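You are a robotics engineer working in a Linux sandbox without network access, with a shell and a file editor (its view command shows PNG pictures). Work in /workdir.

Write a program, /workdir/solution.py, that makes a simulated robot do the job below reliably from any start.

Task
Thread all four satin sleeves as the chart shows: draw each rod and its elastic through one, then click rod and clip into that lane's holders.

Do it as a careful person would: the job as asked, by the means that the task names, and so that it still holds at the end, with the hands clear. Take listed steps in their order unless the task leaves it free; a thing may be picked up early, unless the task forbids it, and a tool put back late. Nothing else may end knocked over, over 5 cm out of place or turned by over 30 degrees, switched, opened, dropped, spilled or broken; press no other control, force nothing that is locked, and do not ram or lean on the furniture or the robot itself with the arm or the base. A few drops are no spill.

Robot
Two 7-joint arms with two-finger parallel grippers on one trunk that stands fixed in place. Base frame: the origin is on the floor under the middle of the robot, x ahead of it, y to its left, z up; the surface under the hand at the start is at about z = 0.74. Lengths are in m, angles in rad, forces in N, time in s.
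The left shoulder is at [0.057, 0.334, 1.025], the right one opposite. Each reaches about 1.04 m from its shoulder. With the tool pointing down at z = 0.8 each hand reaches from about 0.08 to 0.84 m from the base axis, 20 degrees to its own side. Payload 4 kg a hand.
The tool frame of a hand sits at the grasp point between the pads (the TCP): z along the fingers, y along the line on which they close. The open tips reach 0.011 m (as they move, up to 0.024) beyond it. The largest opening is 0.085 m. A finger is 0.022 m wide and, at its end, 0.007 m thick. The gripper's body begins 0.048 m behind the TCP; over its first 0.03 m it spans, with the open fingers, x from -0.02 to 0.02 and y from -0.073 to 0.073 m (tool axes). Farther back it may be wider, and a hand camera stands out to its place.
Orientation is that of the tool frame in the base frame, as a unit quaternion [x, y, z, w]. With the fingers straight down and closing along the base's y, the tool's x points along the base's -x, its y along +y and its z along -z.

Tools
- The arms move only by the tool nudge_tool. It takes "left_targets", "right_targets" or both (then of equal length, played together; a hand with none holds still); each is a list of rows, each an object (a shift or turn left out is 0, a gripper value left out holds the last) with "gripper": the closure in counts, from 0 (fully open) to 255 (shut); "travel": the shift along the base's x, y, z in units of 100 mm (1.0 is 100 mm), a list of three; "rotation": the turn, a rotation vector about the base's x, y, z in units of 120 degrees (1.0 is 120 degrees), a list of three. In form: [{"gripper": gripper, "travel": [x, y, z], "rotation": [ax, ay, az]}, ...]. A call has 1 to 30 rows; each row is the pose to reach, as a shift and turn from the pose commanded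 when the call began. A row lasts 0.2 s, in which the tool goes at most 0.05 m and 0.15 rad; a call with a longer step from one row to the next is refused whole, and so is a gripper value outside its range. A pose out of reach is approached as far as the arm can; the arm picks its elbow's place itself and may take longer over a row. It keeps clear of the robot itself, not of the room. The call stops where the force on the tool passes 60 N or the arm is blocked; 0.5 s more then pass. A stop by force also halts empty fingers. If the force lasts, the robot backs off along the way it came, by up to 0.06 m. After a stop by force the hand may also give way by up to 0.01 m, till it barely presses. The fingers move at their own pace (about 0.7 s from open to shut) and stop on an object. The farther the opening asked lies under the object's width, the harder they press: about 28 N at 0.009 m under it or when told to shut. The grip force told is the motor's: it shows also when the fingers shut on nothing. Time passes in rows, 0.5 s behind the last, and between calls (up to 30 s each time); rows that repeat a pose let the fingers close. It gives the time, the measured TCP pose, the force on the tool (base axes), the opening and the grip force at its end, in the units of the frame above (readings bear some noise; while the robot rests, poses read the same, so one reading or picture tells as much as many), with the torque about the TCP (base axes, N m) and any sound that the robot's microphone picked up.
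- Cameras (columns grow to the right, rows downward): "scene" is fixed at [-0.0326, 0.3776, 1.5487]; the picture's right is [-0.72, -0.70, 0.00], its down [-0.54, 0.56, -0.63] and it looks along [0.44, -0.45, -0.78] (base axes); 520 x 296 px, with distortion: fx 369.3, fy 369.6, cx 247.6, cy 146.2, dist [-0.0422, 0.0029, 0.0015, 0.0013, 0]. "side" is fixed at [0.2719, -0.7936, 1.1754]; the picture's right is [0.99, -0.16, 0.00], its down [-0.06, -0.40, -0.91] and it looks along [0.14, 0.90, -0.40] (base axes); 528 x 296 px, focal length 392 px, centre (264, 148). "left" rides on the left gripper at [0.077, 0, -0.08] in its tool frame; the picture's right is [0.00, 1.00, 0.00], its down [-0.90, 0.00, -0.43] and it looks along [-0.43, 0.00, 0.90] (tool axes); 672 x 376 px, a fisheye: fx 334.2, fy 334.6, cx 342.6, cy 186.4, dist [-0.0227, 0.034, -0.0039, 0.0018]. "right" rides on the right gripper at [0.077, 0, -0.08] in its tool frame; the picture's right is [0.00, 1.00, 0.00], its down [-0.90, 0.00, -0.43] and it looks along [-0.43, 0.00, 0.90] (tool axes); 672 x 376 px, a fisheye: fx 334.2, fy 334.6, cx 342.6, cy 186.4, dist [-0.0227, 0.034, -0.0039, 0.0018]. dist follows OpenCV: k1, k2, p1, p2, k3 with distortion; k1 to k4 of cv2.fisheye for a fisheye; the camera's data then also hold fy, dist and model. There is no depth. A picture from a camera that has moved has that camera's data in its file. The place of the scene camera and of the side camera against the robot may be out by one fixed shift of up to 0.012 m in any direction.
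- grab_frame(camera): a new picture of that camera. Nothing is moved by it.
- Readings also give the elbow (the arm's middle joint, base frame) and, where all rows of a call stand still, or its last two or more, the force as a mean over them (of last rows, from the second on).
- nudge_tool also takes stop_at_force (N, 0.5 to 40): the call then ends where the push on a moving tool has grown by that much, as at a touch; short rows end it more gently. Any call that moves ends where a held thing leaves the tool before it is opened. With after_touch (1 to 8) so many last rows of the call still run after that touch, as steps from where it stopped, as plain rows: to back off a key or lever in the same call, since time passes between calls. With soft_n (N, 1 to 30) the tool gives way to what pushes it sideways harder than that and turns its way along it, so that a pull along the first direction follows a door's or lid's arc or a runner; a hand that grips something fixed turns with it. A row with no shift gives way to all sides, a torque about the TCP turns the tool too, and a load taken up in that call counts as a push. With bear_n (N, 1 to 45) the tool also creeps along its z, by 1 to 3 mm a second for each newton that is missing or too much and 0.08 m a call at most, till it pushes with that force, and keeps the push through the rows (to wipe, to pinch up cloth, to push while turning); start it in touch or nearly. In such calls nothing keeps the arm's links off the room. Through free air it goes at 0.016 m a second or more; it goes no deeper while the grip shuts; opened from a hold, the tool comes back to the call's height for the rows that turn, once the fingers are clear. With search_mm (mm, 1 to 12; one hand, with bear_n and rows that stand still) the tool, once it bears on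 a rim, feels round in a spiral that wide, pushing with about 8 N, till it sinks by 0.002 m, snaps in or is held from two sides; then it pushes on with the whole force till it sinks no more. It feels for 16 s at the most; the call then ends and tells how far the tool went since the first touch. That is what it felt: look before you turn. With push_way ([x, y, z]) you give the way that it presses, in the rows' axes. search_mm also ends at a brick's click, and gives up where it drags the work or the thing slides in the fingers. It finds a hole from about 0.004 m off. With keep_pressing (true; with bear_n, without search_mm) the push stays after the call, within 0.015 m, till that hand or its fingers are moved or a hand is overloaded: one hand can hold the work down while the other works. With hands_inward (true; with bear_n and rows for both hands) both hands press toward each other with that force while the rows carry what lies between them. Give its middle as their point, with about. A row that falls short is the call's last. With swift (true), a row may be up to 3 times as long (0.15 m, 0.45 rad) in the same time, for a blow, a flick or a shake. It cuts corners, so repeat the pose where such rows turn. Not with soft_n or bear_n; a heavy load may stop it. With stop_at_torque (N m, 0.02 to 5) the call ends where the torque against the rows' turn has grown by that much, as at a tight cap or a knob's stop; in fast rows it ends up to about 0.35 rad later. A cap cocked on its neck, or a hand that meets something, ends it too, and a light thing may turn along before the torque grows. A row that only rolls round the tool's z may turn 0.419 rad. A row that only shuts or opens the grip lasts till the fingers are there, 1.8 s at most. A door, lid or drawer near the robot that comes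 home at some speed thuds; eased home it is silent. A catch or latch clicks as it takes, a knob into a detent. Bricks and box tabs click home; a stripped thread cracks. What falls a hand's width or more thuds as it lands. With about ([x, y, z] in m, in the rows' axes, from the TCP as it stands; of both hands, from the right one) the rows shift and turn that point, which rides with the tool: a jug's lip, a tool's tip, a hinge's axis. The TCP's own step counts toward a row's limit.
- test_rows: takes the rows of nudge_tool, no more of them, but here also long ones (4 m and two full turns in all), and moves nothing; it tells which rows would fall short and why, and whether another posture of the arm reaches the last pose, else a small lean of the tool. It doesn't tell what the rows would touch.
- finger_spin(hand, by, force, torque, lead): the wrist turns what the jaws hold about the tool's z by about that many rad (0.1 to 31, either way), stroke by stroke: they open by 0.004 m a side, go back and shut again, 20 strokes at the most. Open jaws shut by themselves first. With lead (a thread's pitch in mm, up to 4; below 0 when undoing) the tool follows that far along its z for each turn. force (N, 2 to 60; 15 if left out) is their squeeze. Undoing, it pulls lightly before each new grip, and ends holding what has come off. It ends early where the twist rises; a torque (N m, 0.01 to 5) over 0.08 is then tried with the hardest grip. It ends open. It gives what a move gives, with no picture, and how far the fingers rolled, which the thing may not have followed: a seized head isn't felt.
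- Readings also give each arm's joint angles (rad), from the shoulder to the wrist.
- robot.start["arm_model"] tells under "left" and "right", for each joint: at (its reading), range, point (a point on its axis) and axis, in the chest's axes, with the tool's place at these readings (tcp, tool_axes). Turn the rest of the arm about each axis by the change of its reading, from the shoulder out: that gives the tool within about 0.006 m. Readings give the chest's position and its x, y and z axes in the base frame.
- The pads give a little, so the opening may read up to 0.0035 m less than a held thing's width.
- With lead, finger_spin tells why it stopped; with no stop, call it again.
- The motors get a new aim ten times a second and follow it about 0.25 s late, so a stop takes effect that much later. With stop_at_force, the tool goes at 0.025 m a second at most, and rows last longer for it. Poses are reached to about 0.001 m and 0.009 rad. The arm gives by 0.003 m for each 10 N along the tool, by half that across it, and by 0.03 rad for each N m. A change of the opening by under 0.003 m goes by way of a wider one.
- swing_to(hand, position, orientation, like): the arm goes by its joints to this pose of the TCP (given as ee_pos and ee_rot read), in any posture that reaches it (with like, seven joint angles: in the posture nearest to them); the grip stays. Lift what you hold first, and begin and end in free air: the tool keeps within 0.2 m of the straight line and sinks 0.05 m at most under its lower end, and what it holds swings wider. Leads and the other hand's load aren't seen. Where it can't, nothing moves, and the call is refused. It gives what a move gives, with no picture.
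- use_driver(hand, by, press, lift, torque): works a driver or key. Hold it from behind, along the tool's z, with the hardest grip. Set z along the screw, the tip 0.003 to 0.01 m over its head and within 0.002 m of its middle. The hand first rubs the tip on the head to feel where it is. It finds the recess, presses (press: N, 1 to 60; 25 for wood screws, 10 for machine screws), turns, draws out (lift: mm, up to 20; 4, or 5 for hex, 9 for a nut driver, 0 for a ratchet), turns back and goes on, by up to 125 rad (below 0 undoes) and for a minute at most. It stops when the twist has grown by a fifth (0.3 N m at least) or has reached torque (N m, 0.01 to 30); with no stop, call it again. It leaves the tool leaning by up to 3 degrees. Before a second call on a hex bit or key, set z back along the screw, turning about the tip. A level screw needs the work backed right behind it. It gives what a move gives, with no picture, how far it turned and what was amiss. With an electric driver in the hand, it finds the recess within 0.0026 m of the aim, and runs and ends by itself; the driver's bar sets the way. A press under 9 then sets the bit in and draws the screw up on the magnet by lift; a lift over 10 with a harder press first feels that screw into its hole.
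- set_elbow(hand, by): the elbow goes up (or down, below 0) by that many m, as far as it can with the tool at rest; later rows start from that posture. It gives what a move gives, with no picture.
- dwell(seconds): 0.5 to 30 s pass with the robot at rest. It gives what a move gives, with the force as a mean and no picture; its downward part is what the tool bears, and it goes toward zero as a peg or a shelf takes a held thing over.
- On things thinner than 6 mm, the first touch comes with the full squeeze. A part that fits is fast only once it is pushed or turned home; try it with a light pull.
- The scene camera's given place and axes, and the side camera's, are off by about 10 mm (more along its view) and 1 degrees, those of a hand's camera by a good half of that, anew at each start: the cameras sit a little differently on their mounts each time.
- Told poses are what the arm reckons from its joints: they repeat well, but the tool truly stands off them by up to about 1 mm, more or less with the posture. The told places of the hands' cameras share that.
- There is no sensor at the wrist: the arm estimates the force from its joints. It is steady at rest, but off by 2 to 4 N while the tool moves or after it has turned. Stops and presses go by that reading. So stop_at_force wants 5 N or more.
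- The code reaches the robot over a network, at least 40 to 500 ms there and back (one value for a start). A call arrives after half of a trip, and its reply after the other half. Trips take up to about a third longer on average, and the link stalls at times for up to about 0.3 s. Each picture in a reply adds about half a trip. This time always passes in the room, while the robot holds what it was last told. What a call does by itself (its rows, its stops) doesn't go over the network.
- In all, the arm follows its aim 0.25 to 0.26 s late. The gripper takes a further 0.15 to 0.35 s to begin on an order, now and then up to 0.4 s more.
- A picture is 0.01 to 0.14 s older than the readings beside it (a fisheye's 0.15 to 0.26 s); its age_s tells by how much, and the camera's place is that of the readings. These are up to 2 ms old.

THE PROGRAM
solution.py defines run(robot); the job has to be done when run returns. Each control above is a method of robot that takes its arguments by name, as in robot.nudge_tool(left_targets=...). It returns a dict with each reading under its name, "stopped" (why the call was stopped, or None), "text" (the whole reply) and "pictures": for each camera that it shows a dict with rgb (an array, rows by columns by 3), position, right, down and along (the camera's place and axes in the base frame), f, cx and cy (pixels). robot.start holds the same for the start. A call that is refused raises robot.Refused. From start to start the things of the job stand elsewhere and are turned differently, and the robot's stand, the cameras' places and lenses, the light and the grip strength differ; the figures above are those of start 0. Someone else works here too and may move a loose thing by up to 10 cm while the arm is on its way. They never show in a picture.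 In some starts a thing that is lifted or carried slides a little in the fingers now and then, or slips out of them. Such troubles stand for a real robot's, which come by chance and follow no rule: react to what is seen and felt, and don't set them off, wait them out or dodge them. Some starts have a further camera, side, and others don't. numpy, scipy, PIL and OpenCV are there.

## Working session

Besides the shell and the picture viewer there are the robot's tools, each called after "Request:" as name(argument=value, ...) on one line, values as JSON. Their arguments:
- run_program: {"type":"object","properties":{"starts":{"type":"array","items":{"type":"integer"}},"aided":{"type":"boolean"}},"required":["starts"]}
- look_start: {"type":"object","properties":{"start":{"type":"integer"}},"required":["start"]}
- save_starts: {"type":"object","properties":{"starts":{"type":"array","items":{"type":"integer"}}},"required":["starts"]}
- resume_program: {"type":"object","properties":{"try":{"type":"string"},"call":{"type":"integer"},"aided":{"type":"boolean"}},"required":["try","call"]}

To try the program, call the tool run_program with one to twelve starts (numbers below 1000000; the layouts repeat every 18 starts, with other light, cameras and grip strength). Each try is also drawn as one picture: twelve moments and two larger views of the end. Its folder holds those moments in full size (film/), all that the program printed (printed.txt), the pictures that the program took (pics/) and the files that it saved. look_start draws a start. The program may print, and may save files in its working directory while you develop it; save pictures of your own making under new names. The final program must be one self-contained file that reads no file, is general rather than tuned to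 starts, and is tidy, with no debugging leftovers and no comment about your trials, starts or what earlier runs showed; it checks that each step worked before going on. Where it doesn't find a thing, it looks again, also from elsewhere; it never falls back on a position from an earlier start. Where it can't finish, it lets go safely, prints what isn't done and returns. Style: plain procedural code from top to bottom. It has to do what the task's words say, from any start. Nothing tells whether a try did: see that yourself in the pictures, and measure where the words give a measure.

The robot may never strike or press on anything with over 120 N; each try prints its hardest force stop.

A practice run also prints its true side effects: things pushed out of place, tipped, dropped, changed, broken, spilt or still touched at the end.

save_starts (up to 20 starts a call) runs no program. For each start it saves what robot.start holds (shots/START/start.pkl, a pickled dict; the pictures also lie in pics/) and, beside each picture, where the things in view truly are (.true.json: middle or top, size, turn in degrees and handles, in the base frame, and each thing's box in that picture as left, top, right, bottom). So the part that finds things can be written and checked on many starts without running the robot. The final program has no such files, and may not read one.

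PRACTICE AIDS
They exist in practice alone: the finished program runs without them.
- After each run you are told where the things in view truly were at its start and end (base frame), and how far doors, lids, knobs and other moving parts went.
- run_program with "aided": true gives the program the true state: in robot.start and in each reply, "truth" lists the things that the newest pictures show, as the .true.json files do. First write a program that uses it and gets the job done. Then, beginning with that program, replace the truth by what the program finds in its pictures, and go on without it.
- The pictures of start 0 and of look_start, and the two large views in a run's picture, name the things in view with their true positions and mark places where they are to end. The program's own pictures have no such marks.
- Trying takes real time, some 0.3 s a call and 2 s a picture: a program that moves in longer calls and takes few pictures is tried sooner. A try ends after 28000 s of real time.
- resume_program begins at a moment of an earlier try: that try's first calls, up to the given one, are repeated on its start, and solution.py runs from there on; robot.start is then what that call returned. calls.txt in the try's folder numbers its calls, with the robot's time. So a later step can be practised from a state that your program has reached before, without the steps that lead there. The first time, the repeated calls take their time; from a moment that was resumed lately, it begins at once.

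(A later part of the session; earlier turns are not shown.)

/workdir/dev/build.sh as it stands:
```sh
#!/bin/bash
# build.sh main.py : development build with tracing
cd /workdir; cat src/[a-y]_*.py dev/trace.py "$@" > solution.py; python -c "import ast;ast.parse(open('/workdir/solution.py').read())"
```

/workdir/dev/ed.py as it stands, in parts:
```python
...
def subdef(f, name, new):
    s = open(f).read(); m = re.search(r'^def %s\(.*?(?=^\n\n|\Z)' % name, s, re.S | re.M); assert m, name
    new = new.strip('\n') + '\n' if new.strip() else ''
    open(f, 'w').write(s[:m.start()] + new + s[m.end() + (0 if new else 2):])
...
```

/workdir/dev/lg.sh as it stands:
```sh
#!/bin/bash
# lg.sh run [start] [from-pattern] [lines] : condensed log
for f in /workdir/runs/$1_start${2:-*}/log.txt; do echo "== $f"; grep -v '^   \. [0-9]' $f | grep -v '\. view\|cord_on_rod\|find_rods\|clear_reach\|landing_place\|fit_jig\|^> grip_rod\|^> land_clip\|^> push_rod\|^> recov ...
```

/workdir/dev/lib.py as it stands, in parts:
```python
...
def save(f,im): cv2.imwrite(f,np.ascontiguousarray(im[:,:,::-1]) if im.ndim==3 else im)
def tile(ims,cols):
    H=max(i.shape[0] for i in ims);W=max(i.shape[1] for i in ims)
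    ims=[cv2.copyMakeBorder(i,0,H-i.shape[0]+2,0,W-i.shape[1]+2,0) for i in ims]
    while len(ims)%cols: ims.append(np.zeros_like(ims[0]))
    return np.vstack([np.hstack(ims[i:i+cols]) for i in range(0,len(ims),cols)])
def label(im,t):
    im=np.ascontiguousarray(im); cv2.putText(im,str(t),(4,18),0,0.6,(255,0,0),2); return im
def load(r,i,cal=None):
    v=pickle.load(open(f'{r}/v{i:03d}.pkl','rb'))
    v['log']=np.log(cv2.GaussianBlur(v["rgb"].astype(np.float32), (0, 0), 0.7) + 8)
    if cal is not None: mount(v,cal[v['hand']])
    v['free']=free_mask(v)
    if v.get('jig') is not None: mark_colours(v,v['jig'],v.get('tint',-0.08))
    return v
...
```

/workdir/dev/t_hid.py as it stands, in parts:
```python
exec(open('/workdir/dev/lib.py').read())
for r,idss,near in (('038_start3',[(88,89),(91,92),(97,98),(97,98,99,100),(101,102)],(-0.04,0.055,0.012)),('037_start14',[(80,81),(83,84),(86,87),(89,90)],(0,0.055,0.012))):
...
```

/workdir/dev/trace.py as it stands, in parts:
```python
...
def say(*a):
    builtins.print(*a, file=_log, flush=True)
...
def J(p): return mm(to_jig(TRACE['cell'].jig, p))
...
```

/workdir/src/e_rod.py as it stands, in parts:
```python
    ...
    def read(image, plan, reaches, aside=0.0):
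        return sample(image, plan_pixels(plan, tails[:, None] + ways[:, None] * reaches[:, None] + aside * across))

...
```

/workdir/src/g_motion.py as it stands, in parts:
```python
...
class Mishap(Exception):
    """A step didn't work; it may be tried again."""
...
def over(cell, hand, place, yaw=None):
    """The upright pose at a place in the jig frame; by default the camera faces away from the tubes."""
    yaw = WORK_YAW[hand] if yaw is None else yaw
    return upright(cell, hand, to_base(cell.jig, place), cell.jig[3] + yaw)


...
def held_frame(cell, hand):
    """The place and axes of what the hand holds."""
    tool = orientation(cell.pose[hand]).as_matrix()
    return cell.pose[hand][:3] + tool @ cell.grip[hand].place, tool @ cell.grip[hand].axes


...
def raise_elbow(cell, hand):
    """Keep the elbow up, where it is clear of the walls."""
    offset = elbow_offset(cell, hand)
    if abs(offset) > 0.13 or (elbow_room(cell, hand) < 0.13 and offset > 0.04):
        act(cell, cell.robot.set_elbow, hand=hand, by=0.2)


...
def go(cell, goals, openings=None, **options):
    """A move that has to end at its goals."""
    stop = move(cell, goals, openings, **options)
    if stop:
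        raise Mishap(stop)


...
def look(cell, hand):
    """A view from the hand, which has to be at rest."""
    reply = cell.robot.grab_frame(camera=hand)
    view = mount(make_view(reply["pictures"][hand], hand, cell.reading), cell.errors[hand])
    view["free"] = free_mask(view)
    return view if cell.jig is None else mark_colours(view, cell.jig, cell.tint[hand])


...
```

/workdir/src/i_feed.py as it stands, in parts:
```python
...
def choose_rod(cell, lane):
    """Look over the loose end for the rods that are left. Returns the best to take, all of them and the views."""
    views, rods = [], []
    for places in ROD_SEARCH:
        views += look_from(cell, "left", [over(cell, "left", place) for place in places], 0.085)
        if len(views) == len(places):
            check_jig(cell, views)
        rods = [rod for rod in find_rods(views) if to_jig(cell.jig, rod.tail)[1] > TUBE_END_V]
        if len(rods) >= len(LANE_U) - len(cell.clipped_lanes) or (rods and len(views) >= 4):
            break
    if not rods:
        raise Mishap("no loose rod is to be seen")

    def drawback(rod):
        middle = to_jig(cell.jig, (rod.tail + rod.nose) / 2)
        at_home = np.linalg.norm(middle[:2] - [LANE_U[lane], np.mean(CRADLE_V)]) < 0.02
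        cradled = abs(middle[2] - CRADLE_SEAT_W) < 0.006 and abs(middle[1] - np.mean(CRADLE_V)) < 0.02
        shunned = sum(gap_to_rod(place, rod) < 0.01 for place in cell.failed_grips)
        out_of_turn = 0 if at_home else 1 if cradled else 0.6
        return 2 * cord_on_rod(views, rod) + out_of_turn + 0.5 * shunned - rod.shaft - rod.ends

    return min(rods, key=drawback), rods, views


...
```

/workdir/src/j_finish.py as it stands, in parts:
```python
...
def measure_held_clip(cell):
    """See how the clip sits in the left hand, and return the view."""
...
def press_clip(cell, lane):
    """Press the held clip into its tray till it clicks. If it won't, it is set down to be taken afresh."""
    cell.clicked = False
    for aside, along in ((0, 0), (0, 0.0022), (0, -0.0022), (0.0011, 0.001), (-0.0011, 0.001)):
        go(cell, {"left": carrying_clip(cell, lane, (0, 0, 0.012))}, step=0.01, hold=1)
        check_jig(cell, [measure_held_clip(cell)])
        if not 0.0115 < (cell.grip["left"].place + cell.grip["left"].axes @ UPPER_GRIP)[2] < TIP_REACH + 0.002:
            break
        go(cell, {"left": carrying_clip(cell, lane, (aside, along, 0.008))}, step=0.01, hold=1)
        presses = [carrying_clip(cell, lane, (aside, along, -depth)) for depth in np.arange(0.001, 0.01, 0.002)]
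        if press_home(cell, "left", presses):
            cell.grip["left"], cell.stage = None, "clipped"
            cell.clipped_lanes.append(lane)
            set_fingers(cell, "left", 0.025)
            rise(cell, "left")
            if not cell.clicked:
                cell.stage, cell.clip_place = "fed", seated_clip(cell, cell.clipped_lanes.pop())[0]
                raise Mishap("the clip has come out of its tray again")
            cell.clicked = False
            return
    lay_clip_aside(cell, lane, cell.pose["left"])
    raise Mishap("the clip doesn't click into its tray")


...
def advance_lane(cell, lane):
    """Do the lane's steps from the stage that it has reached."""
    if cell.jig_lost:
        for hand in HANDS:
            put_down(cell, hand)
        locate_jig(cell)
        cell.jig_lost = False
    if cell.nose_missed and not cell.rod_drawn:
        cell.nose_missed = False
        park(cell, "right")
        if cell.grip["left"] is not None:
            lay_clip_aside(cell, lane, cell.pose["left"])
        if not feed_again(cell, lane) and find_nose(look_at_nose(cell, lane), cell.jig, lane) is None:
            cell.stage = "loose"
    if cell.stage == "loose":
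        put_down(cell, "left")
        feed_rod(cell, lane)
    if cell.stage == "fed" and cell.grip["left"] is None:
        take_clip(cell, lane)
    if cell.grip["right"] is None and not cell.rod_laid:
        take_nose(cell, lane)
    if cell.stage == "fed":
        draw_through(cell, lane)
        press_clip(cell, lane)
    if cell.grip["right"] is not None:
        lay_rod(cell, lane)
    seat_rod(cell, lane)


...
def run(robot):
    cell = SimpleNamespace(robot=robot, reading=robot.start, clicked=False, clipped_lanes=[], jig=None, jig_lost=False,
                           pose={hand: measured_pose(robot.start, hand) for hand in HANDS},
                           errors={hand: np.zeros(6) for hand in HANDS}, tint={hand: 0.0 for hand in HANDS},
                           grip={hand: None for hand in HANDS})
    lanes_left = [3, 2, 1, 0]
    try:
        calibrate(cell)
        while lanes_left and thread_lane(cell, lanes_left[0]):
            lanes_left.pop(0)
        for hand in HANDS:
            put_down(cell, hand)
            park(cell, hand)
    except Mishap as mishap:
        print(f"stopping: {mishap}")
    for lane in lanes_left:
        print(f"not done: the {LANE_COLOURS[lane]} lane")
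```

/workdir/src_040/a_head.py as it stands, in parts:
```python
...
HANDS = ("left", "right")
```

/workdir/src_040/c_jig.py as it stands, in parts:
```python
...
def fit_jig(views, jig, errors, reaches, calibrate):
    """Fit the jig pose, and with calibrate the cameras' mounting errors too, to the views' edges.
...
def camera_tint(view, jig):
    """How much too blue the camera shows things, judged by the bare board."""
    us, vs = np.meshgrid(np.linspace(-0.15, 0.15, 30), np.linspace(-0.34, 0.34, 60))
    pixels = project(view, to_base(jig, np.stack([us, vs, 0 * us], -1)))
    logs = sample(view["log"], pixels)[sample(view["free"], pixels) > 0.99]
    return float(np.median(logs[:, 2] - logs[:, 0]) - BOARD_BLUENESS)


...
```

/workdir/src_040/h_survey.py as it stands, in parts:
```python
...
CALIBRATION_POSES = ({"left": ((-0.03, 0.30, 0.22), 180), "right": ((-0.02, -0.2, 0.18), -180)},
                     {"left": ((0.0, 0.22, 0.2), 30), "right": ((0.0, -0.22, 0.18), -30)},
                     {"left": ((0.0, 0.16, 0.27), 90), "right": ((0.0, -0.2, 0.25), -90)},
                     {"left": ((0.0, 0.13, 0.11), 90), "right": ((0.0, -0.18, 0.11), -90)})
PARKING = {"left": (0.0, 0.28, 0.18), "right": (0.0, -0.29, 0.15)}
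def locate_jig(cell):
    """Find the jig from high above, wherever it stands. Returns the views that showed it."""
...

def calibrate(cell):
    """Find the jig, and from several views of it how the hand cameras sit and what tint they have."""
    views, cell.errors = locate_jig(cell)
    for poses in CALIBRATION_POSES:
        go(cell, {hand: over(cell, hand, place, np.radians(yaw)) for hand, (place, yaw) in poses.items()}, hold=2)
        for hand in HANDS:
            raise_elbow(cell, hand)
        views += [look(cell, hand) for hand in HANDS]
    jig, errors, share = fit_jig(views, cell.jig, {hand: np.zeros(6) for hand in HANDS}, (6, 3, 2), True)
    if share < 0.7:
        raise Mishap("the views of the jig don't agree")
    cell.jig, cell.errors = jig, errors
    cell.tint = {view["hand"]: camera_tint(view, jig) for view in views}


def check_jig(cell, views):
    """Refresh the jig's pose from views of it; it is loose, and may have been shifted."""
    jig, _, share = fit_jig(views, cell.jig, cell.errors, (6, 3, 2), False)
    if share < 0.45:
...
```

```bash
cd /workdir; cat > /tmp/e1.py <<'E'
import sys
sys.path.insert(0,'/workdir/dev'); from ed import *
subdef(H,'calibrate','''
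def calibrate(cell):
    """Find the jig, and from several views of it how the hand cameras sit and what tint they have."""
    for _ in range(3):
        views, cell.errors = locate_jig(cell)
        for poses in CALIBRATION_POSES:
            goals = {hand: over(cell, hand, place, np.radians(yaw)) for hand, (place, yaw) in poses.items()}
            go(cell, goals, hold=2)
            for hand in HANDS:
                raise_elbow(cell, hand)
            views += [look(cell, hand) for hand in HANDS]
        jig, errors, share = fit_jig(views, cell.jig, {hand: np.zeros(6) for hand in HANDS}, (6, 3, 2), True)
        if share > 0.7:
            cell.jig, cell.errors = jig, errors
            cell.tint = {view["hand"]: camera_tint(view, jig) for view in views}
            return
    raise Mishap("the views of the jig don't agree")
''')
subdef(H,'check_jig','''
def refresh_jig(cell, views):
    """Bring the jig's pose up to date, if the views show enough of it where it is expected. Tells whether they do."""
    jig, _, share = fit_jig(views, cell.jig, cell.errors, (6, 3, 2), False)
    if share > 0.45:
        cell.jig = jig
    return share > 0.45


def check_jig(cell, views):
    """The jig is loose and may have been shifted: views with much of it in them have to show it in place."""
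    if not refresh_jig(cell, views):
        cell.jig_lost = True
        raise Mishap("the jig has moved")
''')
sub(J,'check_jig(cell, [measure_held_clip(cell)])','refresh_jig(cell, [measure_held_clip(cell)])')
sub(J,'''        locate_jig(cell)
        cell.jig_lost = False
''','''        locate_jig(cell)
        cell.jig_lost = False
        go(cell, {hand: over(cell, hand, PARKING[hand]) for hand in HANDS}, {hand: 0.085 for hand in HANDS})
''')
E
python /tmp/e1.py
cat > dev/x_rand.py <<'E'


# ---- development: slips injected at random, to exercise the recovery
FAULT = SimpleNamespace(rng=None, plans={}, lanes=set(), lane=None, jig_done=False)
_traced_play, _thread_lane = play, thread_lane
def thread_lane(cell, lane):
    if FAULT.rng is None: FAULT.rng = np.random.default_rng(int(abs(cell.errors['left'][0]) * 1e6) % 1000 + SEED)
    FAULT.lane = lane
    FAULT.kind = FAULT.rng.choice(KINDS); FAULT.left = FAULT.rng.uniform(*RANGES[FAULT.kind]); FAULT.armed = True
    say('> FAULT plan', lane, FAULT.kind, round(FAULT.left, 3))
    return _thread_lane(cell, lane)
RANGES = {'lrod': (0.03, 1.0), 'lclip': (0.03, 0.62), 'rrod': (0.03, 0.25), 'jig': (0, 1), 'none': (0, 1)}
def play(cell, paths, openings=None, **options):
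    if FAULT.lane is not None and FAULT.armed and not openings and not cell.rod_laid:
        for hand, path in paths.items():
            grip = cell.grip[hand]
            if grip is None or hand[0] + grip.thing != FAULT.kind: continue
            run = np.cumsum(np.linalg.norm(np.diff(np.array([cell.pose[hand]] + list(path))[:, :3], axis=0), axis=1))
            if run[-1] < FAULT.left:
                FAULT.left -= run[-1]; continue
            n = int(np.argmax(run >= FAULT.left)) + 1
            stop = _traced_play(cell, {h: p[:n] for h, p in paths.items()}, None, **options)
            if stop: return stop
            FAULT.armed = False
            say('> FAULT', FAULT.kind, J(held_frame(cell, hand)[0]))
            _traced_play(cell, {hand: [cell.pose[hand]] * 6}, {hand: cell.reading[hand + '_width'] + 0.03})
            grip.lost = True
            return 'injected slip'
    return _traced_play(cell, paths, openings, **options)
_check_jig = check_jig
def check_jig(cell, views):
    if FAULT.lane is not None and FAULT.armed and FAULT.kind == 'jig' and FAULT.rng.random() < 0.5:
        FAULT.armed = False; say('> FAULT jig'); cell.jig_lost = True
        raise Mishap('injected: the jig has moved')
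    _check_jig(cell, views)
KINDS, SEED = ['lrod', 'lrod', 'lclip', 'lclip', 'lclip', 'rrod', 'rrod', 'jig'], 1
E
dev/build.sh dev/x_rand.py; rm -rf runs/030_* runs/031_* runs/032_* runs/033_*
```

```text
(no output)
```

Request:
run_program(starts=[0,1,2,3,4,5], aided=true)

```text
start 0: the program ran to its end; ended at 922 s after 541 calls; force stops 0; side effects: none; picture: runs/041_start0/film.png
truly, at the start (base frame, m): elastic cord middle [0.305, 0.106, 0.755]; stop clip middle [0.298, 0.175, 0.771], turned -90.0 degrees; jig rod middle [0.292, -0.011, 0.766], turned -90.0 degrees; elastic cord middle [0.361, 0.16, 0.753]; stop clip middle [0.412, 0.257, 0.759], turned -169.0 degrees; jig rod middle [0.368, -0.011, 0.766], turned -90.0 degrees; elastic cord middle [0.361, 0.141, 0.757]; stop clip middle [0.295, 0.238, 0.765], turned -129.0 degrees; jig rod middle [0.444, -0.009, 0.767], turned -90.0 degrees; elastic cord middle [0.581, 0.102, 0.754]; stop clip middle [0.605, 0.121, 0.766], turned -1.0 degrees; jig rod middle [0.52, -0.011, 0.766], turned -90.0 degrees; threading jig middle [0.419, -0.146, 0.773], turned -90.0 degrees; threading chart middle [0.647, -0.13, 0.886], turned -90.0 degrees
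truly, at the end (base frame, m): elastic cord middle [0.305, 0.106, 0.755]; stop clip middle [0.298, 0.175, 0.771], turned -90.0 degrees; jig rod middle [0.292, -0.011, 0.766], turned -90.0 degrees; elastic cord middle [0.398, 0.161, 0.753]; stop clip middle [0.413, 0.257, 0.759], turned -169.0 degrees; jig rod middle [0.368, -0.011, 0.766], turned -90.0 degrees; elastic cord middle [0.457, -0.115, 0.77]; stop clip middle [0.457, -0.007, 0.771], turned -92.0 degrees; jig rod middle [0.444, -0.275, 0.766], turned -90.0 degrees; elastic cord middle [0.526, -0.147, 0.773]; stop clip middle [0.558, -0.055, 0.778], turned -89.0 degrees; jig rod middle [0.52, -0.321, 0.771], turned -90.0 degrees; threading jig middle [0.419, -0.146, 0.773], turned -90.0 degrees; threading chart middle [0.647, -0.13, 0.886], turned -90.0 degrees
blue lane: injected slip
blue lane: out of reach
blue lane: the elastic is taut too soon
blue lane: the elastic is taut too soon
blue lane: the elastic is taut too soon
blue lane: the elastic is taut too soon
blue lane: the elastic is taut too soon
blue lane: the elastic is taut too soon
blue lane: the elastic is taut too soon
blue lane: the elastic is taut too soon
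blue lane: the elastic is taut too soon
blue lane: the elastic is taut too soon
blue lane: the elastic is taut too soon
blue lane: the elastic is taut too soon
blue lane: the elastic is taut too soon
blue lane: the elastic is taut too soon
stopping: stopped in row 2 (left hand): the arm was blocked (upper arm on something outside); the commanded pose is now the measured one
not done: the blue lane
not done: the yellow lane
not done: the red lane

start 1: the program ran to its end; ended at 1044 s after 609 calls; force stops 0; side effects: none; picture: runs/041_start1/film.png
truly, at the start (base frame, m): elastic cord middle [0.406, 0.179, 0.755]; stop clip middle [0.399, 0.248, 0.771], turned -90.0 degrees; jig rod middle [0.392, 0.063, 0.766], turned -90.0 degrees; elastic cord middle [0.474, 0.198, 0.755]; stop clip middle [0.467, 0.311, 0.765], turned -117.0 degrees; jig rod middle [0.468, 0.062, 0.766], turned -90.0 degrees; elastic cord middle [0.611, 0.172, 0.755]; stop clip middle [0.724, 0.178, 0.759], turned 166.0 degrees; jig rod middle [0.544, 0.062, 0.766], turned -90.0 degrees; elastic cord middle [0.596, 0.205, 0.755]; stop clip middle [0.613, 0.318, 0.763], turned -130.0 degrees; jig rod middle [0.62, 0.061, 0.766], turned -90.0 degrees; threading jig middle [0.518, -0.073, 0.773], turned -90.0 degrees; threading chart middle [0.747, -0.08, 0.886], turned -90.0 degrees
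truly, at the end (base frame, m): elastic cord middle [0.48, -0.076, 0.771]; stop clip middle [0.494, -0.036, 0.775], turned -37.0 degrees; jig rod middle [0.466, -0.248, 0.771], turned -90.0 degrees; elastic cord middle [0.477, 0.158, 0.754]; stop clip middle [0.491, 0.191, 0.774], turned -37.0 degrees; jig rod middle [0.488, 0.06, 0.758], turned -89.0 degrees; elastic cord middle [0.554, -0.077, 0.772]; stop clip middle [0.582, 0.017, 0.778], turned -91.0 degrees; jig rod middle [0.542, -0.248, 0.771], turned -90.0 degrees; elastic cord middle [0.628, -0.078, 0.771]; stop clip middle [0.657, 0.016, 0.778], turned -90.0 degrees; jig rod middle [0.618, -0.249, 0.771], turned -90.0 degrees; threading jig middle [0.518, -0.073, 0.773], turned -90.0 degrees; threading chart middle [0.747, -0.08, 0.886], turned -90.0 degrees
blue lane: injected slip
yellow lane: injected slip
yellow lane: the clip doesn't click into its tray
yellow lane: the clip has slipped from the fingers
yellow lane: the clip has slipped from the fingers
yellow lane: the clip has slipped from the fingers
yellow lane: stopped in row 6 (left hand): the force on the tool changed by as much as was asked; the commanded pose now lies on the row's line, as far along as the tool got
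yellow lane: stopped in row 6 (left hand): the force on the tool changed by as much as was asked; the commanded pose now lies on the row's line, as far along as the tool got
yellow lane: stopped in row 3 (left hand): the force on the tool changed by as much as was asked; the commanded pose now lies on the row's line, as far along as the tool got
yellow lane: stopped in row 6 (left hand): the force on the tool changed by as much as was asked; the commanded pose now lies on the row's line, as far along as the tool got
yellow lane: stopped in row 6 (left hand): the force on the tool changed by as much as was asked; the commanded pose now lies on the row's line, as far along as the tool got
yellow lane: stopped in row 3 (left hand): the force on the tool changed by as much as was asked; the commanded pose now lies on the row's line, as far along as the tool got
yellow lane: stopped in row 6 (left hand): the force on the tool changed by as much as was asked; the commanded pose now lies on the row's line, as far along as the tool got
yellow lane: stopped in row 5 (left hand): the force on the tool changed by as much as was asked; the commanded pose now lies on the row's line, as far along as the tool got
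yellow lane: stopped in row 3 (left hand): the force on the tool changed by as much as was asked; the commanded pose now lies on the row's line, as far along as the tool got
yellow lane: stopped in row 6 (left hand): the force on the tool changed by as much as was asked; the commanded pose now lies on the row's line, as far along as the tool got
yellow lane: stopped in row 6 (left hand): the force on the tool changed by as much as was asked; the commanded pose now lies on the row's line, as far along as the tool got
not done: the yellow lane
not done: the red lane

start 2: the program ran to its end; ended at 1274 s after 934 calls; force stops 0; side effects: none; picture: runs/041_start2/film.png
truly, at the start (base frame, m): elastic cord middle [0.26, 0.028, 0.755]; stop clip middle [0.3, 0.092, 0.771], turned 179.0 degrees; jig rod middle [0.244, -0.104, 0.766], turned -89.0 degrees; elastic cord middle [0.321, 0.073, 0.753]; stop clip middle [0.268, 0.169, 0.759], turned 4.0 degrees; jig rod middle [0.32, -0.103, 0.766], turned -89.0 degrees; elastic cord middle [0.453, 0.072, 0.753]; stop clip middle [0.541, 0.145, 0.759], turned 144.0 degrees; jig rod middle [0.396, -0.102, 0.766], turned -89.0 degrees; elastic cord middle [0.464, 0.049, 0.755]; stop clip middle [0.441, 0.164, 0.759], turned -119.0 degrees; jig rod middle [0.472, -0.101, 0.766], turned -89.0 degrees; threading chart middle [0.597, -0.23, 0.886], turned -90.0 degrees; threading jig middle [0.374, -0.238, 0.773], turned -89.0 degrees
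truly, at the end (base frame, m): elastic cord middle [0.332, -0.237, 0.773]; stop clip middle [0.359, -0.147, 0.778], turned -90.0 degrees; jig rod middle [0.325, -0.413, 0.771], turned -89.0 degrees; elastic cord middle [0.379, -0.081, 0.762]; stop clip middle [0.382, -0.001, 0.766], turned -123.0 degrees; jig rod middle [0.382, -0.181, 0.764], turned -97.0 degrees; elastic cord middle [0.41, -0.236, 0.772]; stop clip middle [0.435, -0.146, 0.778], turned -90.0 degrees; jig rod middle [0.401, -0.412, 0.771], turned -89.0 degrees; elastic cord middle [0.487, -0.234, 0.772]; stop clip middle [0.511, -0.145, 0.778], turned -89.0 degrees; jig rod middle [0.477, -0.411, 0.771], turned -89.0 degrees; threading jig middle [0.374, -0.238, 0.773], turned -89.0 degrees; threading chart middle [0.597, -0.23, 0.886], turned -90.0 degrees
white lane: injected slip
yellow lane: injected slip
yellow lane: the rod isn't where it was seen
yellow lane: the clip has slipped from the fingers
yellow lane: the fingers didn't close on the clip
yellow lane: the clip has slipped from the fingers
yellow lane: the clip has slipped from the fingers
yellow lane: the clip has slipped from the fingers
red lane: no loose rod is to be seen
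red lane: no loose rod is to be seen
red lane: no loose rod is to be seen
red lane: no loose rod is to be seen
red lane: no loose rod is to be seen
red lane: no loose rod is to be seen
red lane: no loose rod is to be seen
red lane: no loose rod is to be seen
red lane: no loose rod is to be seen
red lane: no loose rod is to be seen
red lane: no loose rod is to be seen
red lane: no loose rod is to be seen
red lane: no loose rod is to be seen
red lane: no loose rod is to be seen
red lane: no loose rod is to be seen
red lane: no loose rod is to be seen
not done: the red lane

start 3: the program ran to its end; ended at 695 s after 414 calls; force stops 0; side effects: none; picture: runs/041_start3/film.png
truly, at the start (base frame, m): elastic cord middle [0.321, 0.145, 0.755]; stop clip middle [0.342, 0.259, 0.765], turned -83.0 degrees; jig rod middle [0.302, 0.005, 0.766], turned -90.0 degrees; elastic cord middle [0.391, 0.122, 0.755]; stop clip middle [0.384, 0.191, 0.771], turned -90.0 degrees; jig rod middle [0.378, 0.005, 0.766], turned -90.0 degrees; elastic cord middle [0.42, 0.178, 0.758]; stop clip middle [0.411, 0.253, 0.765], turned -179.0 degrees; jig rod middle [0.454, 0.005, 0.766], turned -90.0 degrees; elastic cord middle [0.523, 0.136, 0.755]; stop clip middle [0.498, 0.215, 0.772], turned -135.0 degrees; jig rod middle [0.53, 0.005, 0.766], turned -90.0 degrees; threading chart middle [0.647, -0.13, 0.886], turned -90.0 degrees; threading jig middle [0.43, -0.13, 0.773], turned -90.0 degrees
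truly, at the end (base frame, m): elastic cord middle [0.321, 0.145, 0.755]; stop clip middle [0.342, 0.259, 0.765], turned -83.0 degrees; jig rod middle [0.302, 0.005, 0.766], turned -90.0 degrees; elastic cord middle [0.391, 0.122, 0.755]; stop clip middle [0.384, 0.191, 0.771], turned -90.0 degrees; jig rod middle [0.378, 0.005, 0.766], turned -90.0 degrees; elastic cord middle [0.42, 0.178, 0.758]; stop clip middle [0.411, 0.253, 0.765], turned -179.0 degrees; jig rod middle [0.454, 0.005, 0.766], turned -90.0 degrees; elastic cord middle [0.543, -0.109, 0.77]; stop clip middle [0.543, 0.0, 0.771], turned -86.0 degrees; jig rod middle [0.53, -0.262, 0.766], turned -91.0 degrees; threading chart middle [0.65, -0.13, 0.886], turned -91.0 degrees; threading jig middle [0.43, -0.13, 0.773], turned -90.0 degrees
white lane: injected slip
white lane: the fingers didn't close on the clip
white lane: the fingers didn't close on the clip
white lane: stopped in row 8 (left hand): the force on the tool changed by as much as was asked; the commanded pose now lies on the row's line, as far along as the tool got
white lane: out of reach
white lane: the elastic is taut too soon
white lane: the elastic is taut too soon
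white lane: the fingers didn't close on the rod alone
white lane: the elastic is taut too soon
white lane: the elastic is taut too soon
white lane: the elastic is taut too soon
white lane: the elastic is taut too soon
white lane: the elastic is taut too soon
white lane: the fingers didn't close on the rod alone
white lane: the elastic is taut too soon
white lane: the elastic is taut too soon
stopping: stopped in row 2 (left hand): the arm was blocked (upper arm on something outside); the commanded pose is now the measured one
not done: the white lane
not done: the blue lane
not done: the yellow lane
not done: the red lane

start 4: the program ran to its end; ended at 899 s after 629 calls; force stops 0; side effects: none; picture: runs/041_start4/film.png
truly, at the start (base frame, m): elastic cord middle [0.279, 0.116, 0.754]; stop clip middle [0.309, 0.146, 0.771], turned 100.0 degrees; jig rod middle [0.293, -0.056, 0.766], turned -90.0 degrees; elastic cord middle [0.404, 0.102, 0.755]; stop clip middle [0.441, 0.2, 0.759], turned -95.0 degrees; jig rod middle [0.369, -0.057, 0.766], turned -90.0 degrees; elastic cord middle [0.411, 0.131, 0.757]; stop clip middle [0.38, 0.196, 0.765], turned 94.0 degrees; jig rod middle [0.445, -0.057, 0.766], turned -90.0 degrees; elastic cord middle [0.553, 0.081, 0.755]; stop clip middle [0.563, 0.171, 0.771], turned -41.0 degrees; jig rod middle [0.521, -0.058, 0.766], turned -90.0 degrees; threading jig middle [0.419, -0.192, 0.773], turned -90.0 degrees; threading chart middle [0.651, -0.177, 0.886], turned -90.0 degrees
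truly, at the end (base frame, m): elastic cord middle [0.302, -0.194, 0.771]; stop clip middle [0.33, -0.101, 0.778], turned -91.0 degrees; jig rod middle [0.29, -0.366, 0.771], turned -91.0 degrees; elastic cord middle [0.377, -0.194, 0.771]; stop clip middle [0.407, -0.101, 0.778], turned -91.0 degrees; jig rod middle [0.366, -0.367, 0.771], turned -90.0 degrees; elastic cord middle [0.452, -0.205, 0.77]; stop clip middle [0.482, -0.102, 0.778], turned -91.0 degrees; jig rod middle [0.442, -0.367, 0.771], turned -91.0 degrees; elastic cord middle [0.528, -0.198, 0.772]; stop clip middle [0.558, -0.103, 0.778], turned -91.0 degrees; jig rod middle [0.518, -0.368, 0.771], turned -91.0 degrees; threading jig middle [0.419, -0.192, 0.773], turned -90.0 degrees; threading chart middle [0.651, -0.177, 0.886], turned -90.0 degrees
white lane: injected: the jig has moved
blue lane: injected slip
blue lane: the rod doesn't lie in its holder
blue lane: the fingers met something beside the rod
blue lane: the fingers met something beside the rod
blue lane: the fingers met something beside the rod
blue lane: the fingers met something beside the rod
blue lane: the fingers met something beside the rod
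blue lane: the fingers met something beside the rod
blue lane: the fingers met something beside the rod
blue lane: the fingers didn't close on the rod alone
yellow lane: the fingers didn't close on the rod alone
yellow lane: injected slip
red lane: injected slip

start 5: the program ran to its end; ended at 1133 s after 770 calls; force stops 0; side effects: none; picture: runs/041_start5/film.png
truly, at the start (base frame, m): elastic cord middle [0.391, 0.083, 0.753]; stop clip middle [0.37, 0.176, 0.765], turned -151.0 degrees; jig rod middle [0.32, -0.037, 0.756], turned -142.0 degrees; elastic cord middle [0.378, 0.03, 0.755]; stop clip middle [0.376, 0.128, 0.771], turned -101.0 degrees; jig rod middle [0.367, -0.091, 0.767], turned -90.0 degrees; elastic cord middle [0.39, 0.075, 0.756]; stop clip middle [0.29, 0.144, 0.769], turned 29.0 degrees; jig rod middle [0.444, -0.091, 0.766], turned -90.0 degrees; elastic cord middle [0.553, 0.08, 0.753]; stop clip middle [0.605, 0.123, 0.766], turned 92.0 degrees; jig rod middle [0.52, -0.091, 0.766], turned -90.0 degrees; threading chart middle [0.647, -0.23, 0.886], turned -90.0 degrees; threading jig middle [0.419, -0.226, 0.773], turned -90.0 degrees
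truly, at the end (base frame, m): elastic cord middle [0.454, -0.223, 0.773]; stop clip middle [0.482, -0.135, 0.778], turned -91.0 degrees; jig rod middle [0.443, -0.401, 0.771], turned -90.0 degrees; elastic cord middle [0.531, -0.228, 0.773]; stop clip middle [0.558, -0.136, 0.778], turned -90.0 degrees; jig rod middle [0.519, -0.401, 0.771], turned -90.0 degrees; elastic cord middle [0.594, -0.009, 0.753]; stop clip middle [0.544, -0.025, 0.772], turned -49.0 degrees; jig rod middle [0.554, -0.056, 0.754], turned -145.0 degrees; elastic cord middle [0.536, 0.1, 0.766]; stop clip middle [0.48, 0.084, 0.77], turned -154.0 degrees; jig rod middle [0.558, 0.039, 0.755], turned -114.0 degrees; threading jig middle [0.419, -0.226, 0.773], turned -90.0 degrees; threading chart middle [0.649, -0.23, 0.886], turned -90.0 degrees
white lane: injected slip
white lane: the fingers didn't close on the rod alone
yellow lane: the fingers met something beside the rod
yellow lane: the fingers met something beside the rod
yellow lane: the fingers didn't close on the rod alone
yellow lane: the fingers met something beside the rod
yellow lane: the fingers met something beside the rod
yellow lane: the fingers met something beside the rod
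yellow lane: the fingers met something beside the rod
yellow lane: the fingers met something beside the rod
yellow lane: the fingers met something beside the rod
yellow lane: the fingers met something beside the rod
yellow lane: the fingers didn't close on the rod alone
yellow lane: the fingers met something beside the rod
yellow lane: the fingers didn't close on the rod alone
yellow lane: no loose rod is to be seen
yellow lane: the fingers didn't close on the rod alone
yellow lane: the fingers didn't close on the rod alone
not done: the yellow lane
not done: the red lane
```

```bash
cd /workdir; awk '/> FAULT l/{f=1} f' runs/041_start0/log.txt | grep -v 'fit_jig' | cut -c1-170 | sed 's/the commanded pose.*//' | head -75
```

```text
> FAULT lclip [63.3, 239.4, 86.9]
   . 323.4 l [56.4, 270.0, 139.3] [106.0, 0.0, -0.0] F [-0.9, -0.4, -0.9] w 0.042 e 0.41  
PRINT blue lane: injected slip
> recover
   . 325.0 l [56.4, 270.0, 139.3] [106.0, 0.0, -0.0] F [-1.8, -1.3, 0.2] w 0.0481 e 0.41  
   . 326.1 l [56.4, 270.0, 139.3] [106.0, 0.0, -0.0] F [-1.4, -1.7, -0.7] w 0.0481 e 0.41  
> take_clip 2
   . 327.5 l [23.1, 249.2, 109.7] [90.0, 0.0, 0.0] F [-0.4, 0.3, -0.1] w 0.0853 e 0.4  
   . view 48 left
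   . 329.2 l [103.4, 249.7, 109.5] [90.0, 0.0, 0.0] F [-1.8, -1.4, -2.3] w 0.0853 e 0.4  
   . view 49 left
  = fit_clip clip [59.5, 198.0, 8.0] yaw 110 tilt 140 sc 0.62 0.71 err [0.4, 0.3, 2.4] true 110.0 141
> turn_clip 2
   . 331.9 l [92.8, 201.5, 110.7] [99.0, 12.0, 4.0] F [0.6, -2.3, -0.6] w 0.03 e 0.32  
   . 333.3 l [82.3, 153.9, 111.8] [107.0, 24.0, 8.0] F [-1.1, -1.4, -1.2] w 0.03 e 0.23  
   . 334.4 l [79.6, 141.8, 112.6] [110.0, 27.0, 10.0] F [-1.1, -3.5, -1.4] w 0.03 e 0.22  
   . 335.6 l [79.6, 141.8, 82.4] [110.0, 27.0, 10.0] F [-2.2, -4.2, -1.5] w 0.03 e 0.21  
   . view 50 left
  = refit_clip clip [59.2, 197.8, 6.2] yaw 111 tilt 139 sc 0.58 0.19 err [0.1, 0.3, 1.3] true 110.0 141
   . 338.4 l [73.1, 159.9, 47.6] [110.0, 27.0, 10.0] F [1.9, -0.6, -0.1] w 0.03 e 0.22  
   . 340.4 l [73.3, 159.5, 48.0] [110.0, 27.0, 10.0] F [1.9, 0.9, -0.9] w 0.0124 e 0.22  
  = clear_place [0.4439, 0.1095, 0.822]
  = clear_place [0.4439, 0.1095, 0.822]
   . 341.9 l [73.6, 159.2, 100.2] [110.0, 27.0, 10.0] F [1.8, 0.7, 1.0] w 0.0124 e 0.22  
   . 343.6 l [65.6, 166.6, 99.2] [127.0, 31.0, 6.0] F [3.1, 0.3, -0.8] w 0.0124 e 0.21 out of reach ['left hand out of reach, approached as far as the arm can: row 4 (row
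PRINT blue lane: out of reach
> recover
> draw_through 2
   . 344.6 r [25.2, -53.8, 50.2] [-90.0, 0.0, 0.0] F [0.0, 0.4, -0.5] w 0.0053 e -0.15  
   . 354.1 l [24.9, 249.3, 266.8] [90.0, 0.0, 0.0] F [0.1, 1.6, 0.6] w 0.0124 e 0.42  
   . 363.3 l [50.2, 189.8, 108.1] [88.0, -86.0, 2.0] F [-0.7, -1.8, -0.1] w 0.0124 e 0.68 stopped in row 16 (left hand): the arm was blocked (upper arm on something outsi
   . 363.3 r [25.1, -185.9, 50.0] [-90.0, -0.0, 0.0] F [-0.6, -0.2, 0.4] w 0.0048 e -0.23 stopped in row 16 (left hand): the arm was blocked (upper arm on something outsi
   . 365.1 l [44.0, 190.9, 125.3] [88.0, -86.0, 2.0] F [-2.2, 1.4, -1.3] w 0.0124 e 0.68  ['the left upper arm leant on something, up to 33 N']
   . 365.1 r [24.9, -166.8, 50.0] [-90.0, -0.0, 0.0] F [-0.7, -0.3, -0.8] w 0.0048 e -0.22  ['the left upper arm leant on something, up to 33 N']
   . 366.4 r [24.2, -166.7, 46.3] [-90.0, -0.0, 0.0] F [1.1, 0.1, 2.4] w 0.0048 e -0.22 stopped in row 3 (right hand): the force on the tool changed by as much as was ask
   . 368.2 r [24.7, -166.6, 46.2] [-90.0, -0.0, 0.0] F [1.6, 0.4, 0.9] w 0.0199 e -0.22  ['the left upper arm leant on something, up to 8 N']
   . 369.3 r [25.4, -166.0, 71.5] [-90.0, -0.0, 0.0] F [2.0, 0.3, 1.3] w 0.0199 e -0.22  ['the left upper arm leant on something, up to 7 N']
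   . 370.5 r [24.4, -166.4, 110.5] [-90.0, -0.0, 0.0] F [0.6, 0.2, 0.1] w 0.0199 e -0.22  ['the left upper arm leant on something, up to 8 N']
PRINT blue lane: the elastic is taut too soon
> recover
   . 372.3 r [24.5, -166.5, 110.1] [-90.0, -0.0, 0.0] F [1.8, 1.2, -0.5] w 0.026 e -0.22  ['the left upper arm leant on something, up to 7 N']
   . 373.3 r [24.5, -166.5, 110.1] [-90.0, -0.0, 0.0] F [1.6, 0.7, -0.1] w 0.026 e -0.22  ['the left upper arm leant on something, up to 7 N']
> take_nose 2
   . 375.2 r [66.1, -124.5, 110.5] [-90.0, 0.0, 0.0] F [0.1, -0.3, 1.3] w 0.0853 e -0.21  ['the left upper arm leant on something, up to 9 N']
   . view 51 right
   . 377.1 r [-19.6, -124.9, 110.2] [-90.0, 0.0, 0.0] F [1.6, 0.1, 0.8] w 0.0853 e -0.2  ['the left upper arm leant on something, up to 8 N']
   . view 52 right
   . 379.1 r [-55.1, -179.7, 130.3] [-90.0, 0.0, 0.0] F [1.1, 0.2, 0.6] w 0.0853 e -0.22  ['the left upper arm leant on something, up to 13 N']
   . view 53 right
   . 381.3 r [106.1, -179.7, 129.7] [-90.0, 0.0, 0.0] F [0.2, 0.2, 0.2] w 0.0853 e -0.23  ['the left upper arm leant on something, up to 11 N']
   . view 54 right
  = find_drawn_rod rod [26.6, -45.4, 17.9]>[27.4, -195.3, 14.2] 0.00 0.00 err [3.2, -11.5, -7.9] yaw -0.7
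> grip_rod 0.099
   . 384.9 r [27.5, -144.0, 101.1] [-90.0, 0.0, 0.0] F [1.3, -0.6, 1.0] w 0.0195 e -0.22  ['the left upper arm leant on something, up to 9 N']
   . 386.0 r [27.6, -144.1, 66.0] [-90.0, 0.0, 0.0] F [1.8, -1.2, 1.9] w 0.0195 e -0.21  ['the left upper arm leant on something, up to 11 N']
   . view 55 right
   . 389.2 r [26.8, -143.9, 30.7] [-90.0, 0.0, 0.0] F [0.7, 0.6, -0.5] w 0.0195 e -0.21  ['the left upper arm leant on something, up to 7 N']
   . 391.0 r [25.4, -143.7, 31.6] [-90.0, 0.0, 0.0] F [-2.7, 1.2, 0.3] w 0.0048 e -0.21  ['the left upper arm leant on something, up to 7 N']
   . 392.1 r [27.4, -143.9, 48.2] [-90.0, 0.0, 0.0] F [0.0, 0.4, -3.0] w 0.0048 e -0.21  ['the left upper arm leant on something, up to 8 N']
> draw_through 2
   . 393.1 r [25.6, -143.4, 51.1] [-90.0, -1.0, 0.0] F [-0.6, 1.5, -0.8] w 0.0048 e -0.2  ['the left upper arm leant on something, up to 8 N']
   . 397.4 l [21.9, 152.5, 197.2] [90.0, 0.0, 0.0] F [1.0, -3.9, -3.5] w 0.0124 e 0.34  ['the left upper arm leant on something, up to 8 N']
   . 404.4 l [43.6, 163.7, 99.7] [88.0, -78.0, 2.0] F [1.4, 0.8, 0.0] w 0.0124 e 0.67 stopped in row 3 (left hand): the arm was blocked (upper arm on something outside); 
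   . 404.4 r [25.6, -176.6, 50.0] [-90.0, -2.0, 0.0] F [-0.1, 0.5, 0.7] w 0.0048 e -0.22 stopped in row 3 (left hand): the arm was blocked (upper arm on something outside
   . 406.1 l [38.8, 160.4, 119.5] [88.0, -78.0, 2.0] F [1.2, 0.7, -0.2] w 0.0124 e 0.67  
   . 406.1 r [25.8, -156.2, 50.8] [-90.0, -2.0, 0.0] F [-0.5, 0.4, 1.4] w 0.0048 e -0.21  
   . 407.4 r [25.6, -155.8, 46.1] [-90.0, -2.0, 0.0] F [-0.7, 0.7, -0.1] w 0.0048 e -0.21 stopped in row 3 (right hand): the force on the tool changed by as much as was a
   . 409.1 r [25.6, -155.8, 46.1] [-90.0, -2.0, 0.0] F [-0.7, -0.3, -0.6] w 0.0199 e -0.21  
   . 410.3 r [25.8, -155.2, 71.0] [-90.0, -2.0, 0.0] F [0.0, -0.8, -0.6] w 0.0199 e -0.21  
   . 411.5 r [26.1, -155.3, 110.4] [-90.0, -2.0, 0.0] F [-0.7, 0.7, -1.3] w 0.0199 e -0.22  
PRINT blue lane: the elastic is taut too soon
> recover
   . 413.2 r [25.8, -155.2, 109.9] [-90.0, -2.0, 0.0] F [-1.1, -0.1, -1.1] w 0.026 e -0.22  
   . 414.2 r [25.8, -155.2, 109.9] [-90.0, -2.0, 0.0] F [-1.1, -0.3, -1.0] w 0.026 e -0.22  
> take_nose 2
```

```bash
cd /workdir; cat dev/t_v.py; grep -h 'FAULT' runs/041_start[0-5]/log.txt | tr '\n' ';'
```

```text
exec(open('/workdir/dev/lib.py').read())
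r=sys.argv[1]; ids=[int(i) for i in sys.argv[2:]]
save('/workdir/v/m.png',tile([label(load(r,i)['rgb'].copy(),i) for i in ids],2))
> FAULT plan 3 lclip 0.498;> FAULT plan 2 lclip 0.088;> FAULT lclip [63.3, 239.4, 86.9];> FAULT plan 3 lclip 0.548;> FAULT plan 2 lclip 0.476;> FAULT lclip [63.0, 65.2, 14.0];> FAULT plan 1 lrod 0.566;> FAULT lrod [-50.0, 188.9, 246.5];> FAULT plan 3 lclip 0.316;> FAULT lclip [97.8, 259.5, 53.7];> FAULT plan 2 lclip 0.499;> FAULT plan 1 lrod 0.702;> FAULT lrod [0.0, 134.3, 194.9];> FAULT plan 0 lrod 0.644;> FAULT plan 3 lclip 0.237;> FAULT lclip [102.0, 204.6, 194.7];> FAULT plan 3 jig 0.816;> FAULT jig;> FAULT plan 2 rrod 0.04;> FAULT rrod [25.0, 47.4, 34.5];> FAULT plan 1 lclip 0.116;> FAULT lclip [-40.4, 242.3, 115.1];> FAULT plan 0 lclip 0.454;> FAULT lclip [-89.0, 99.5, 45.4];> FAULT plan 3 lrod 0.51;> FAULT lrod [90.0, 253.0, 276.3];> FAULT plan 2 lclip 0.551;> FAULT plan 1 rrod 0.208;
```

```bash
cd /workdir; grep -m1 'left hand out of reach' runs/041_start0/log.txt | cut -c100-600;  grep -m1 'left hand out of reach' runs/041_start3/log.txt | cut -c1-600; W=150 dev/lg.sh 041 1 'FAULT lrod' 60
```

```text
 ['left hand out of reach, approached as far as the arm can: row 4 (row 4: the arm would meet the other arm; short by 0.005 m and 0.157 rad)']
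   . 292.0 l [84.6, 214.4, 92.1] [256.0, 59.0, -15.0] F [-1.3, 1.0, -2.1] w 0.0123 e 0.11 out of reach ['left hand out of reach, approached as far as the arm can: row 1 (row 1: the arm would meet the other arm; short by 0.003 m and 0.052 rad)']
== /workdir/runs/041_start1/log.txt
> FAULT lrod [-50.0, 188.9, 246.5]
PRINT yellow lane: injected slip
> feed_rod 1
  = inspect_rod [rod [-127.5, 209.9, 13.8]>[-127.8, 59.9, 13.8] 0.58 0.85 err [-1.5, -0.1, -0.2] yaw -0.4, []]
> take_clip 1
  = fit_clip clip [12.3, 254.9, 8.3] yaw -94 tilt 24 sc 0.54 0.91 err [-1.3, 0.8, 0.7] true -94.0 25
  = refit_clip clip [11.8, 255.2, 8.3] yaw -94 tilt 25 sc 0.47 0.87 err [-1.5, 0.9, 0.7] true -94.0 25
  = refit_clip clip [11.7, 255.8, 44.6] yaw -91 tilt 25 sc 0.69 0.59 err [-2.7, 1.1, 0.9] true -92.0 24
> take_nose 1
  = find_nose rod [-48.6, 82.5, 30.0]>[-51.6, -67.5, 30.0] 0.00 0.00 err [0.9, -0.3, -0.0] yaw -1.4
> draw_through 1
> press_clip 1
  = refit_clip clip [-12.3, 65.2, 18.0] yaw -91 tilt 2 sc 0.56 0.68 err [-1.3, 0.8, -0.5] true -91.0 2
  = refit_clip clip [-8.1, 64.3, 20.6] yaw -88 tilt 6 sc 0.61 0.75 err [-1.4, 0.8, -0.3] true -89.0 7
  = refit_clip clip [-17.1, 61.8, 22.2] yaw -88 tilt 9 sc 0.66 0.73 err [-1.5, 1.2, -0.9] true -88.0 10
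  = refit_clip clip [-13.3, 65.7, 18.3] yaw -92 tilt 1 sc 0.47 0.58 err [-0.6, 1.8, -1.9] true -85.0 9
  = refit_clip clip [-13.4, 65.0, 17.7] yaw -91 tilt 0 sc 0.49 0.62 err [-0.8, 2.4, -1.8] true -83.0 9
  = clear_place [0.4674, 0.057, 0.822]
PRINT yellow lane: the clip doesn't click into its tray
> take_clip 1
  = fit_clip clip [-65.3, 121.8, 0.8] yaw -107 tilt 1 sc 0.54 0.97 err [-1.5, -0.1, 1.7] true -107.0 0
  = refit_clip clip [-65.6, 121.7, 0.9] yaw -107 tilt 1 sc 0.46 0.97 err [-1.7, -0.1, 1.7] true -107.0 0
  = refit_clip clip [-65.4, 122.4, 44.1] yaw -104 tilt 2 sc 0.76 0.66 err [-1.5, 0.5, 0.4] true -105.0 1
> draw_through 1
> press_clip 1
  = refit_clip clip [-13.1, 65.1, 17.8] yaw -90 tilt 0 sc 0.55 0.76 err [-1.6, 0.5, 0.3] true -91.0 1
  = refit_clip clip [-17.2, 64.7, 19.2] yaw -88 tilt 7 sc 0.56 0.72 err [-1.2, 0.5, 0.0] true -88.0 9
  = refit_clip clip [-0.6, 68.4, 19.7] yaw -82 tilt 12 sc 0.09 0.12 err [9.0, 13.0, -8.0] true -50.0 73
PRINT yellow lane: the clip has slipped from the fingers
> take_clip 1
  = fit_clip clip [-34.9, 50.2, 14.5] yaw -111 tilt 16 sc 0.35 0.96 err [-0.3, 0.7, 1.1] true -111.0 16
  = refit_clip clip [-35.4, 50.3, 14.6] yaw -111 tilt 16 sc 0.41 0.97 err [-0.8, 0.8, 1.2] true -111.0 16
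  = refit_clip clip [-36.2, 50.8, 44.2] yaw -111 tilt 15 sc 0.68 0.73 err [-1.8, 0.3, 1.0] true -110.0 16
> draw_through 1
> press_clip 1
  = refit_clip clip [-12.4, 65.7, 17.5] yaw -90 tilt 1 sc 0.57 0.75 err [-2.2, 0.2, -0.7] true -90.0 2
  = refit_clip clip [-17.9, 64.6, 21.2] yaw -90 tilt 7 sc 0.57 0.75 err [-1.4, 0.8, -0.8] true -90.0 9
  = refit_clip clip [-14.2, 65.3, 18.0] yaw -92 tilt 0 sc 0.50 0.59 err [-0.9, 2.0, -1.5] true -87.0 8
  = refit_clip clip [-10.9, 62.8, 20.4] yaw -90 tilt 4 sc 0.48 0.58 err [-0.3, 1.4, -1.6] true -82.0 12
  = refit_clip clip [-17.1, 60.7, 19.6] yaw -91 tilt 6 sc 0.14 -0.05 err [0.9, 2.5, -7.9] true -41.0 64
PRINT yellow lane: the clip has slipped from the fingers
> take_clip 1
  = fit_clip clip [-35.3, 69.7, 13.8] yaw -105 tilt 14 sc 0.51 0.89 err [-1.7, -0.1, 1.2] true -106.0 15
  = refit_clip clip [-35.7, 70.1, 13.6] yaw -106 tilt 14 sc 0.63 0.96 err [-1.8, 0.1, 1.1] true -106.0 15
  = refit_clip clip [-35.2, 70.9, 43.5] yaw -103 tilt 14 sc 0.76 0.70 err [-1.6, 0.9, -0.2] true -103.0 14
> draw_through 1
> press_clip 1
  = refit_clip clip [-12.6, 66.1, 17.9] yaw -90 tilt 0 sc 0.57 0.76 err [-1.4, 0.5, -0.4] true -90.0 2
  = refit_clip clip [-17.6, 62.6, 21.5] yaw -86 tilt 11 sc 0.57 0.65 err [-1.5, 0.8, -1.5] true -86.0 13
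  = refit_clip clip [-1.3, 69.5, 18.4] yaw -84 tilt 15 sc 0.14 0.17 err [11.7, 16.9, -14.2] true -52.0 67
PRINT yellow lane: the clip has slipped from the fingers
> take_clip 1
  = fit_clip clip [-4.6, 23.7, 3.3] yaw -37 tilt 6 sc 0.44 0.91 err [-2.2, -0.2, 1.0] true -38.0 7
  = refit_clip clip [-3.9, 24.9, 3.3] yaw -37 tilt 7 sc 0.43 0.93 err [-1.4, 0.7, 1.2] true -38.0 7
PRINT yellow lane: stopped in row 6 (left hand): the force on the tool changed by as much as was asked; the commanded pose now lies on the row's line,
> take_clip 1
  = fit_clip clip [-4.8, 24.2, 2.2] yaw -39 tilt 8 sc 0.36 0.89 err [-2.0, 0.1, 0.3] true -38.0 7
  = fit_clip clip [-4.8, 24.1, 1.9] yaw -38 tilt 7 sc 0.44 0.92 err [-2.4, 0.1, -0.4] true -38.0 7
  = refit_clip clip [-4.6, 25.3, 1.6] yaw -38 tilt 8 sc 0.33 0.94 err [-1.9, 0.9, -0.2] true -38.0 7
PRINT yellow lane: stopped in row 6 (left hand): the force on the tool changed by as much as was asked; the commanded pose now lies on the row's line,
```

```bash
cd /workdir; for s in 1 2 5; do awk '/> FAULT lrod/{f=1} f' runs/041_start$s/log.txt | grep -m4 'view\|find_rods' | cut -c1-400; done; grep -n 'press_clip 1' -A3 runs/041_start1/log.txt | grep -m1 view
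```

```text
   . view 55 left
   . view 56 left
  = find_rods [rod [-127.7, 209.7, 15.6]>[-127.0, 59.7, 15.5] 0.40 0.57 err [-1.2, -0.2, 1.5] yaw -0.0]
   . view 57 left
   . view 62 left
   . view 63 left
  = find_rods [rod [-127.2, 210.4, 15.6]>[-127.1, 60.4, 15.5] 0.48 0.61 err [-0.7, 0.5, 1.6] yaw -0.2, rod [-3.6, 148.1, 8.8]>[2.9, -1.7, 9.3] 0.31 0.43 err [-1.1, -4.0, 1.1] yaw 0.2]
   . view 64 left
   . view 16 left
   . view 17 left
  = find_rods [rod [-52.5, 209.6, 12.8]>[-52.5, 59.6, 13.1] 0.69 0.73 err [0.3, 0.1, -0.9] yaw -0.3, rod [24.5, 210.3, 12.8]>[25.1, 60.3, 12.9] 0.65 0.73 err [0.7, 0.5, -1.0] yaw -0.0, rod [166.0, 338.5, 5.3]>[103.1, 202.5, -0.8] 0.53 0.80 err [2.0, 3.2, 0.4] yaw -0.0, rod [-39.7, 235.1, 2.7]>[-158.2, 143.1, 1.9] 0.54 0.59 err [1.1, 0.8, -1.5] yaw -0.4]
   . view 18 left
430-   . view 70 left
```

```bash
cd /workdir; python - <<'E'
exec(open('/workdir/dev/lib.py').read())
import glob
def last(r,k=0):
    fs=sorted(glob.glob(r+'/v*.pkl')); return len(fs)-1-k
L=[('runs/041_start1',55),('runs/041_start1',70),('runs/041_start2',62),('runs/041_start2',last('runs/041_start2',1)),('runs/041_start5',16),('runs/041_start5',last('runs/041_start5',2))]
save('/workdir/v/m.png',tile([label(load(r,i)['rgb'].copy(),r[-1]+':'+str(i)) for r,i in L],2))
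E
```

```text
(no output)
```

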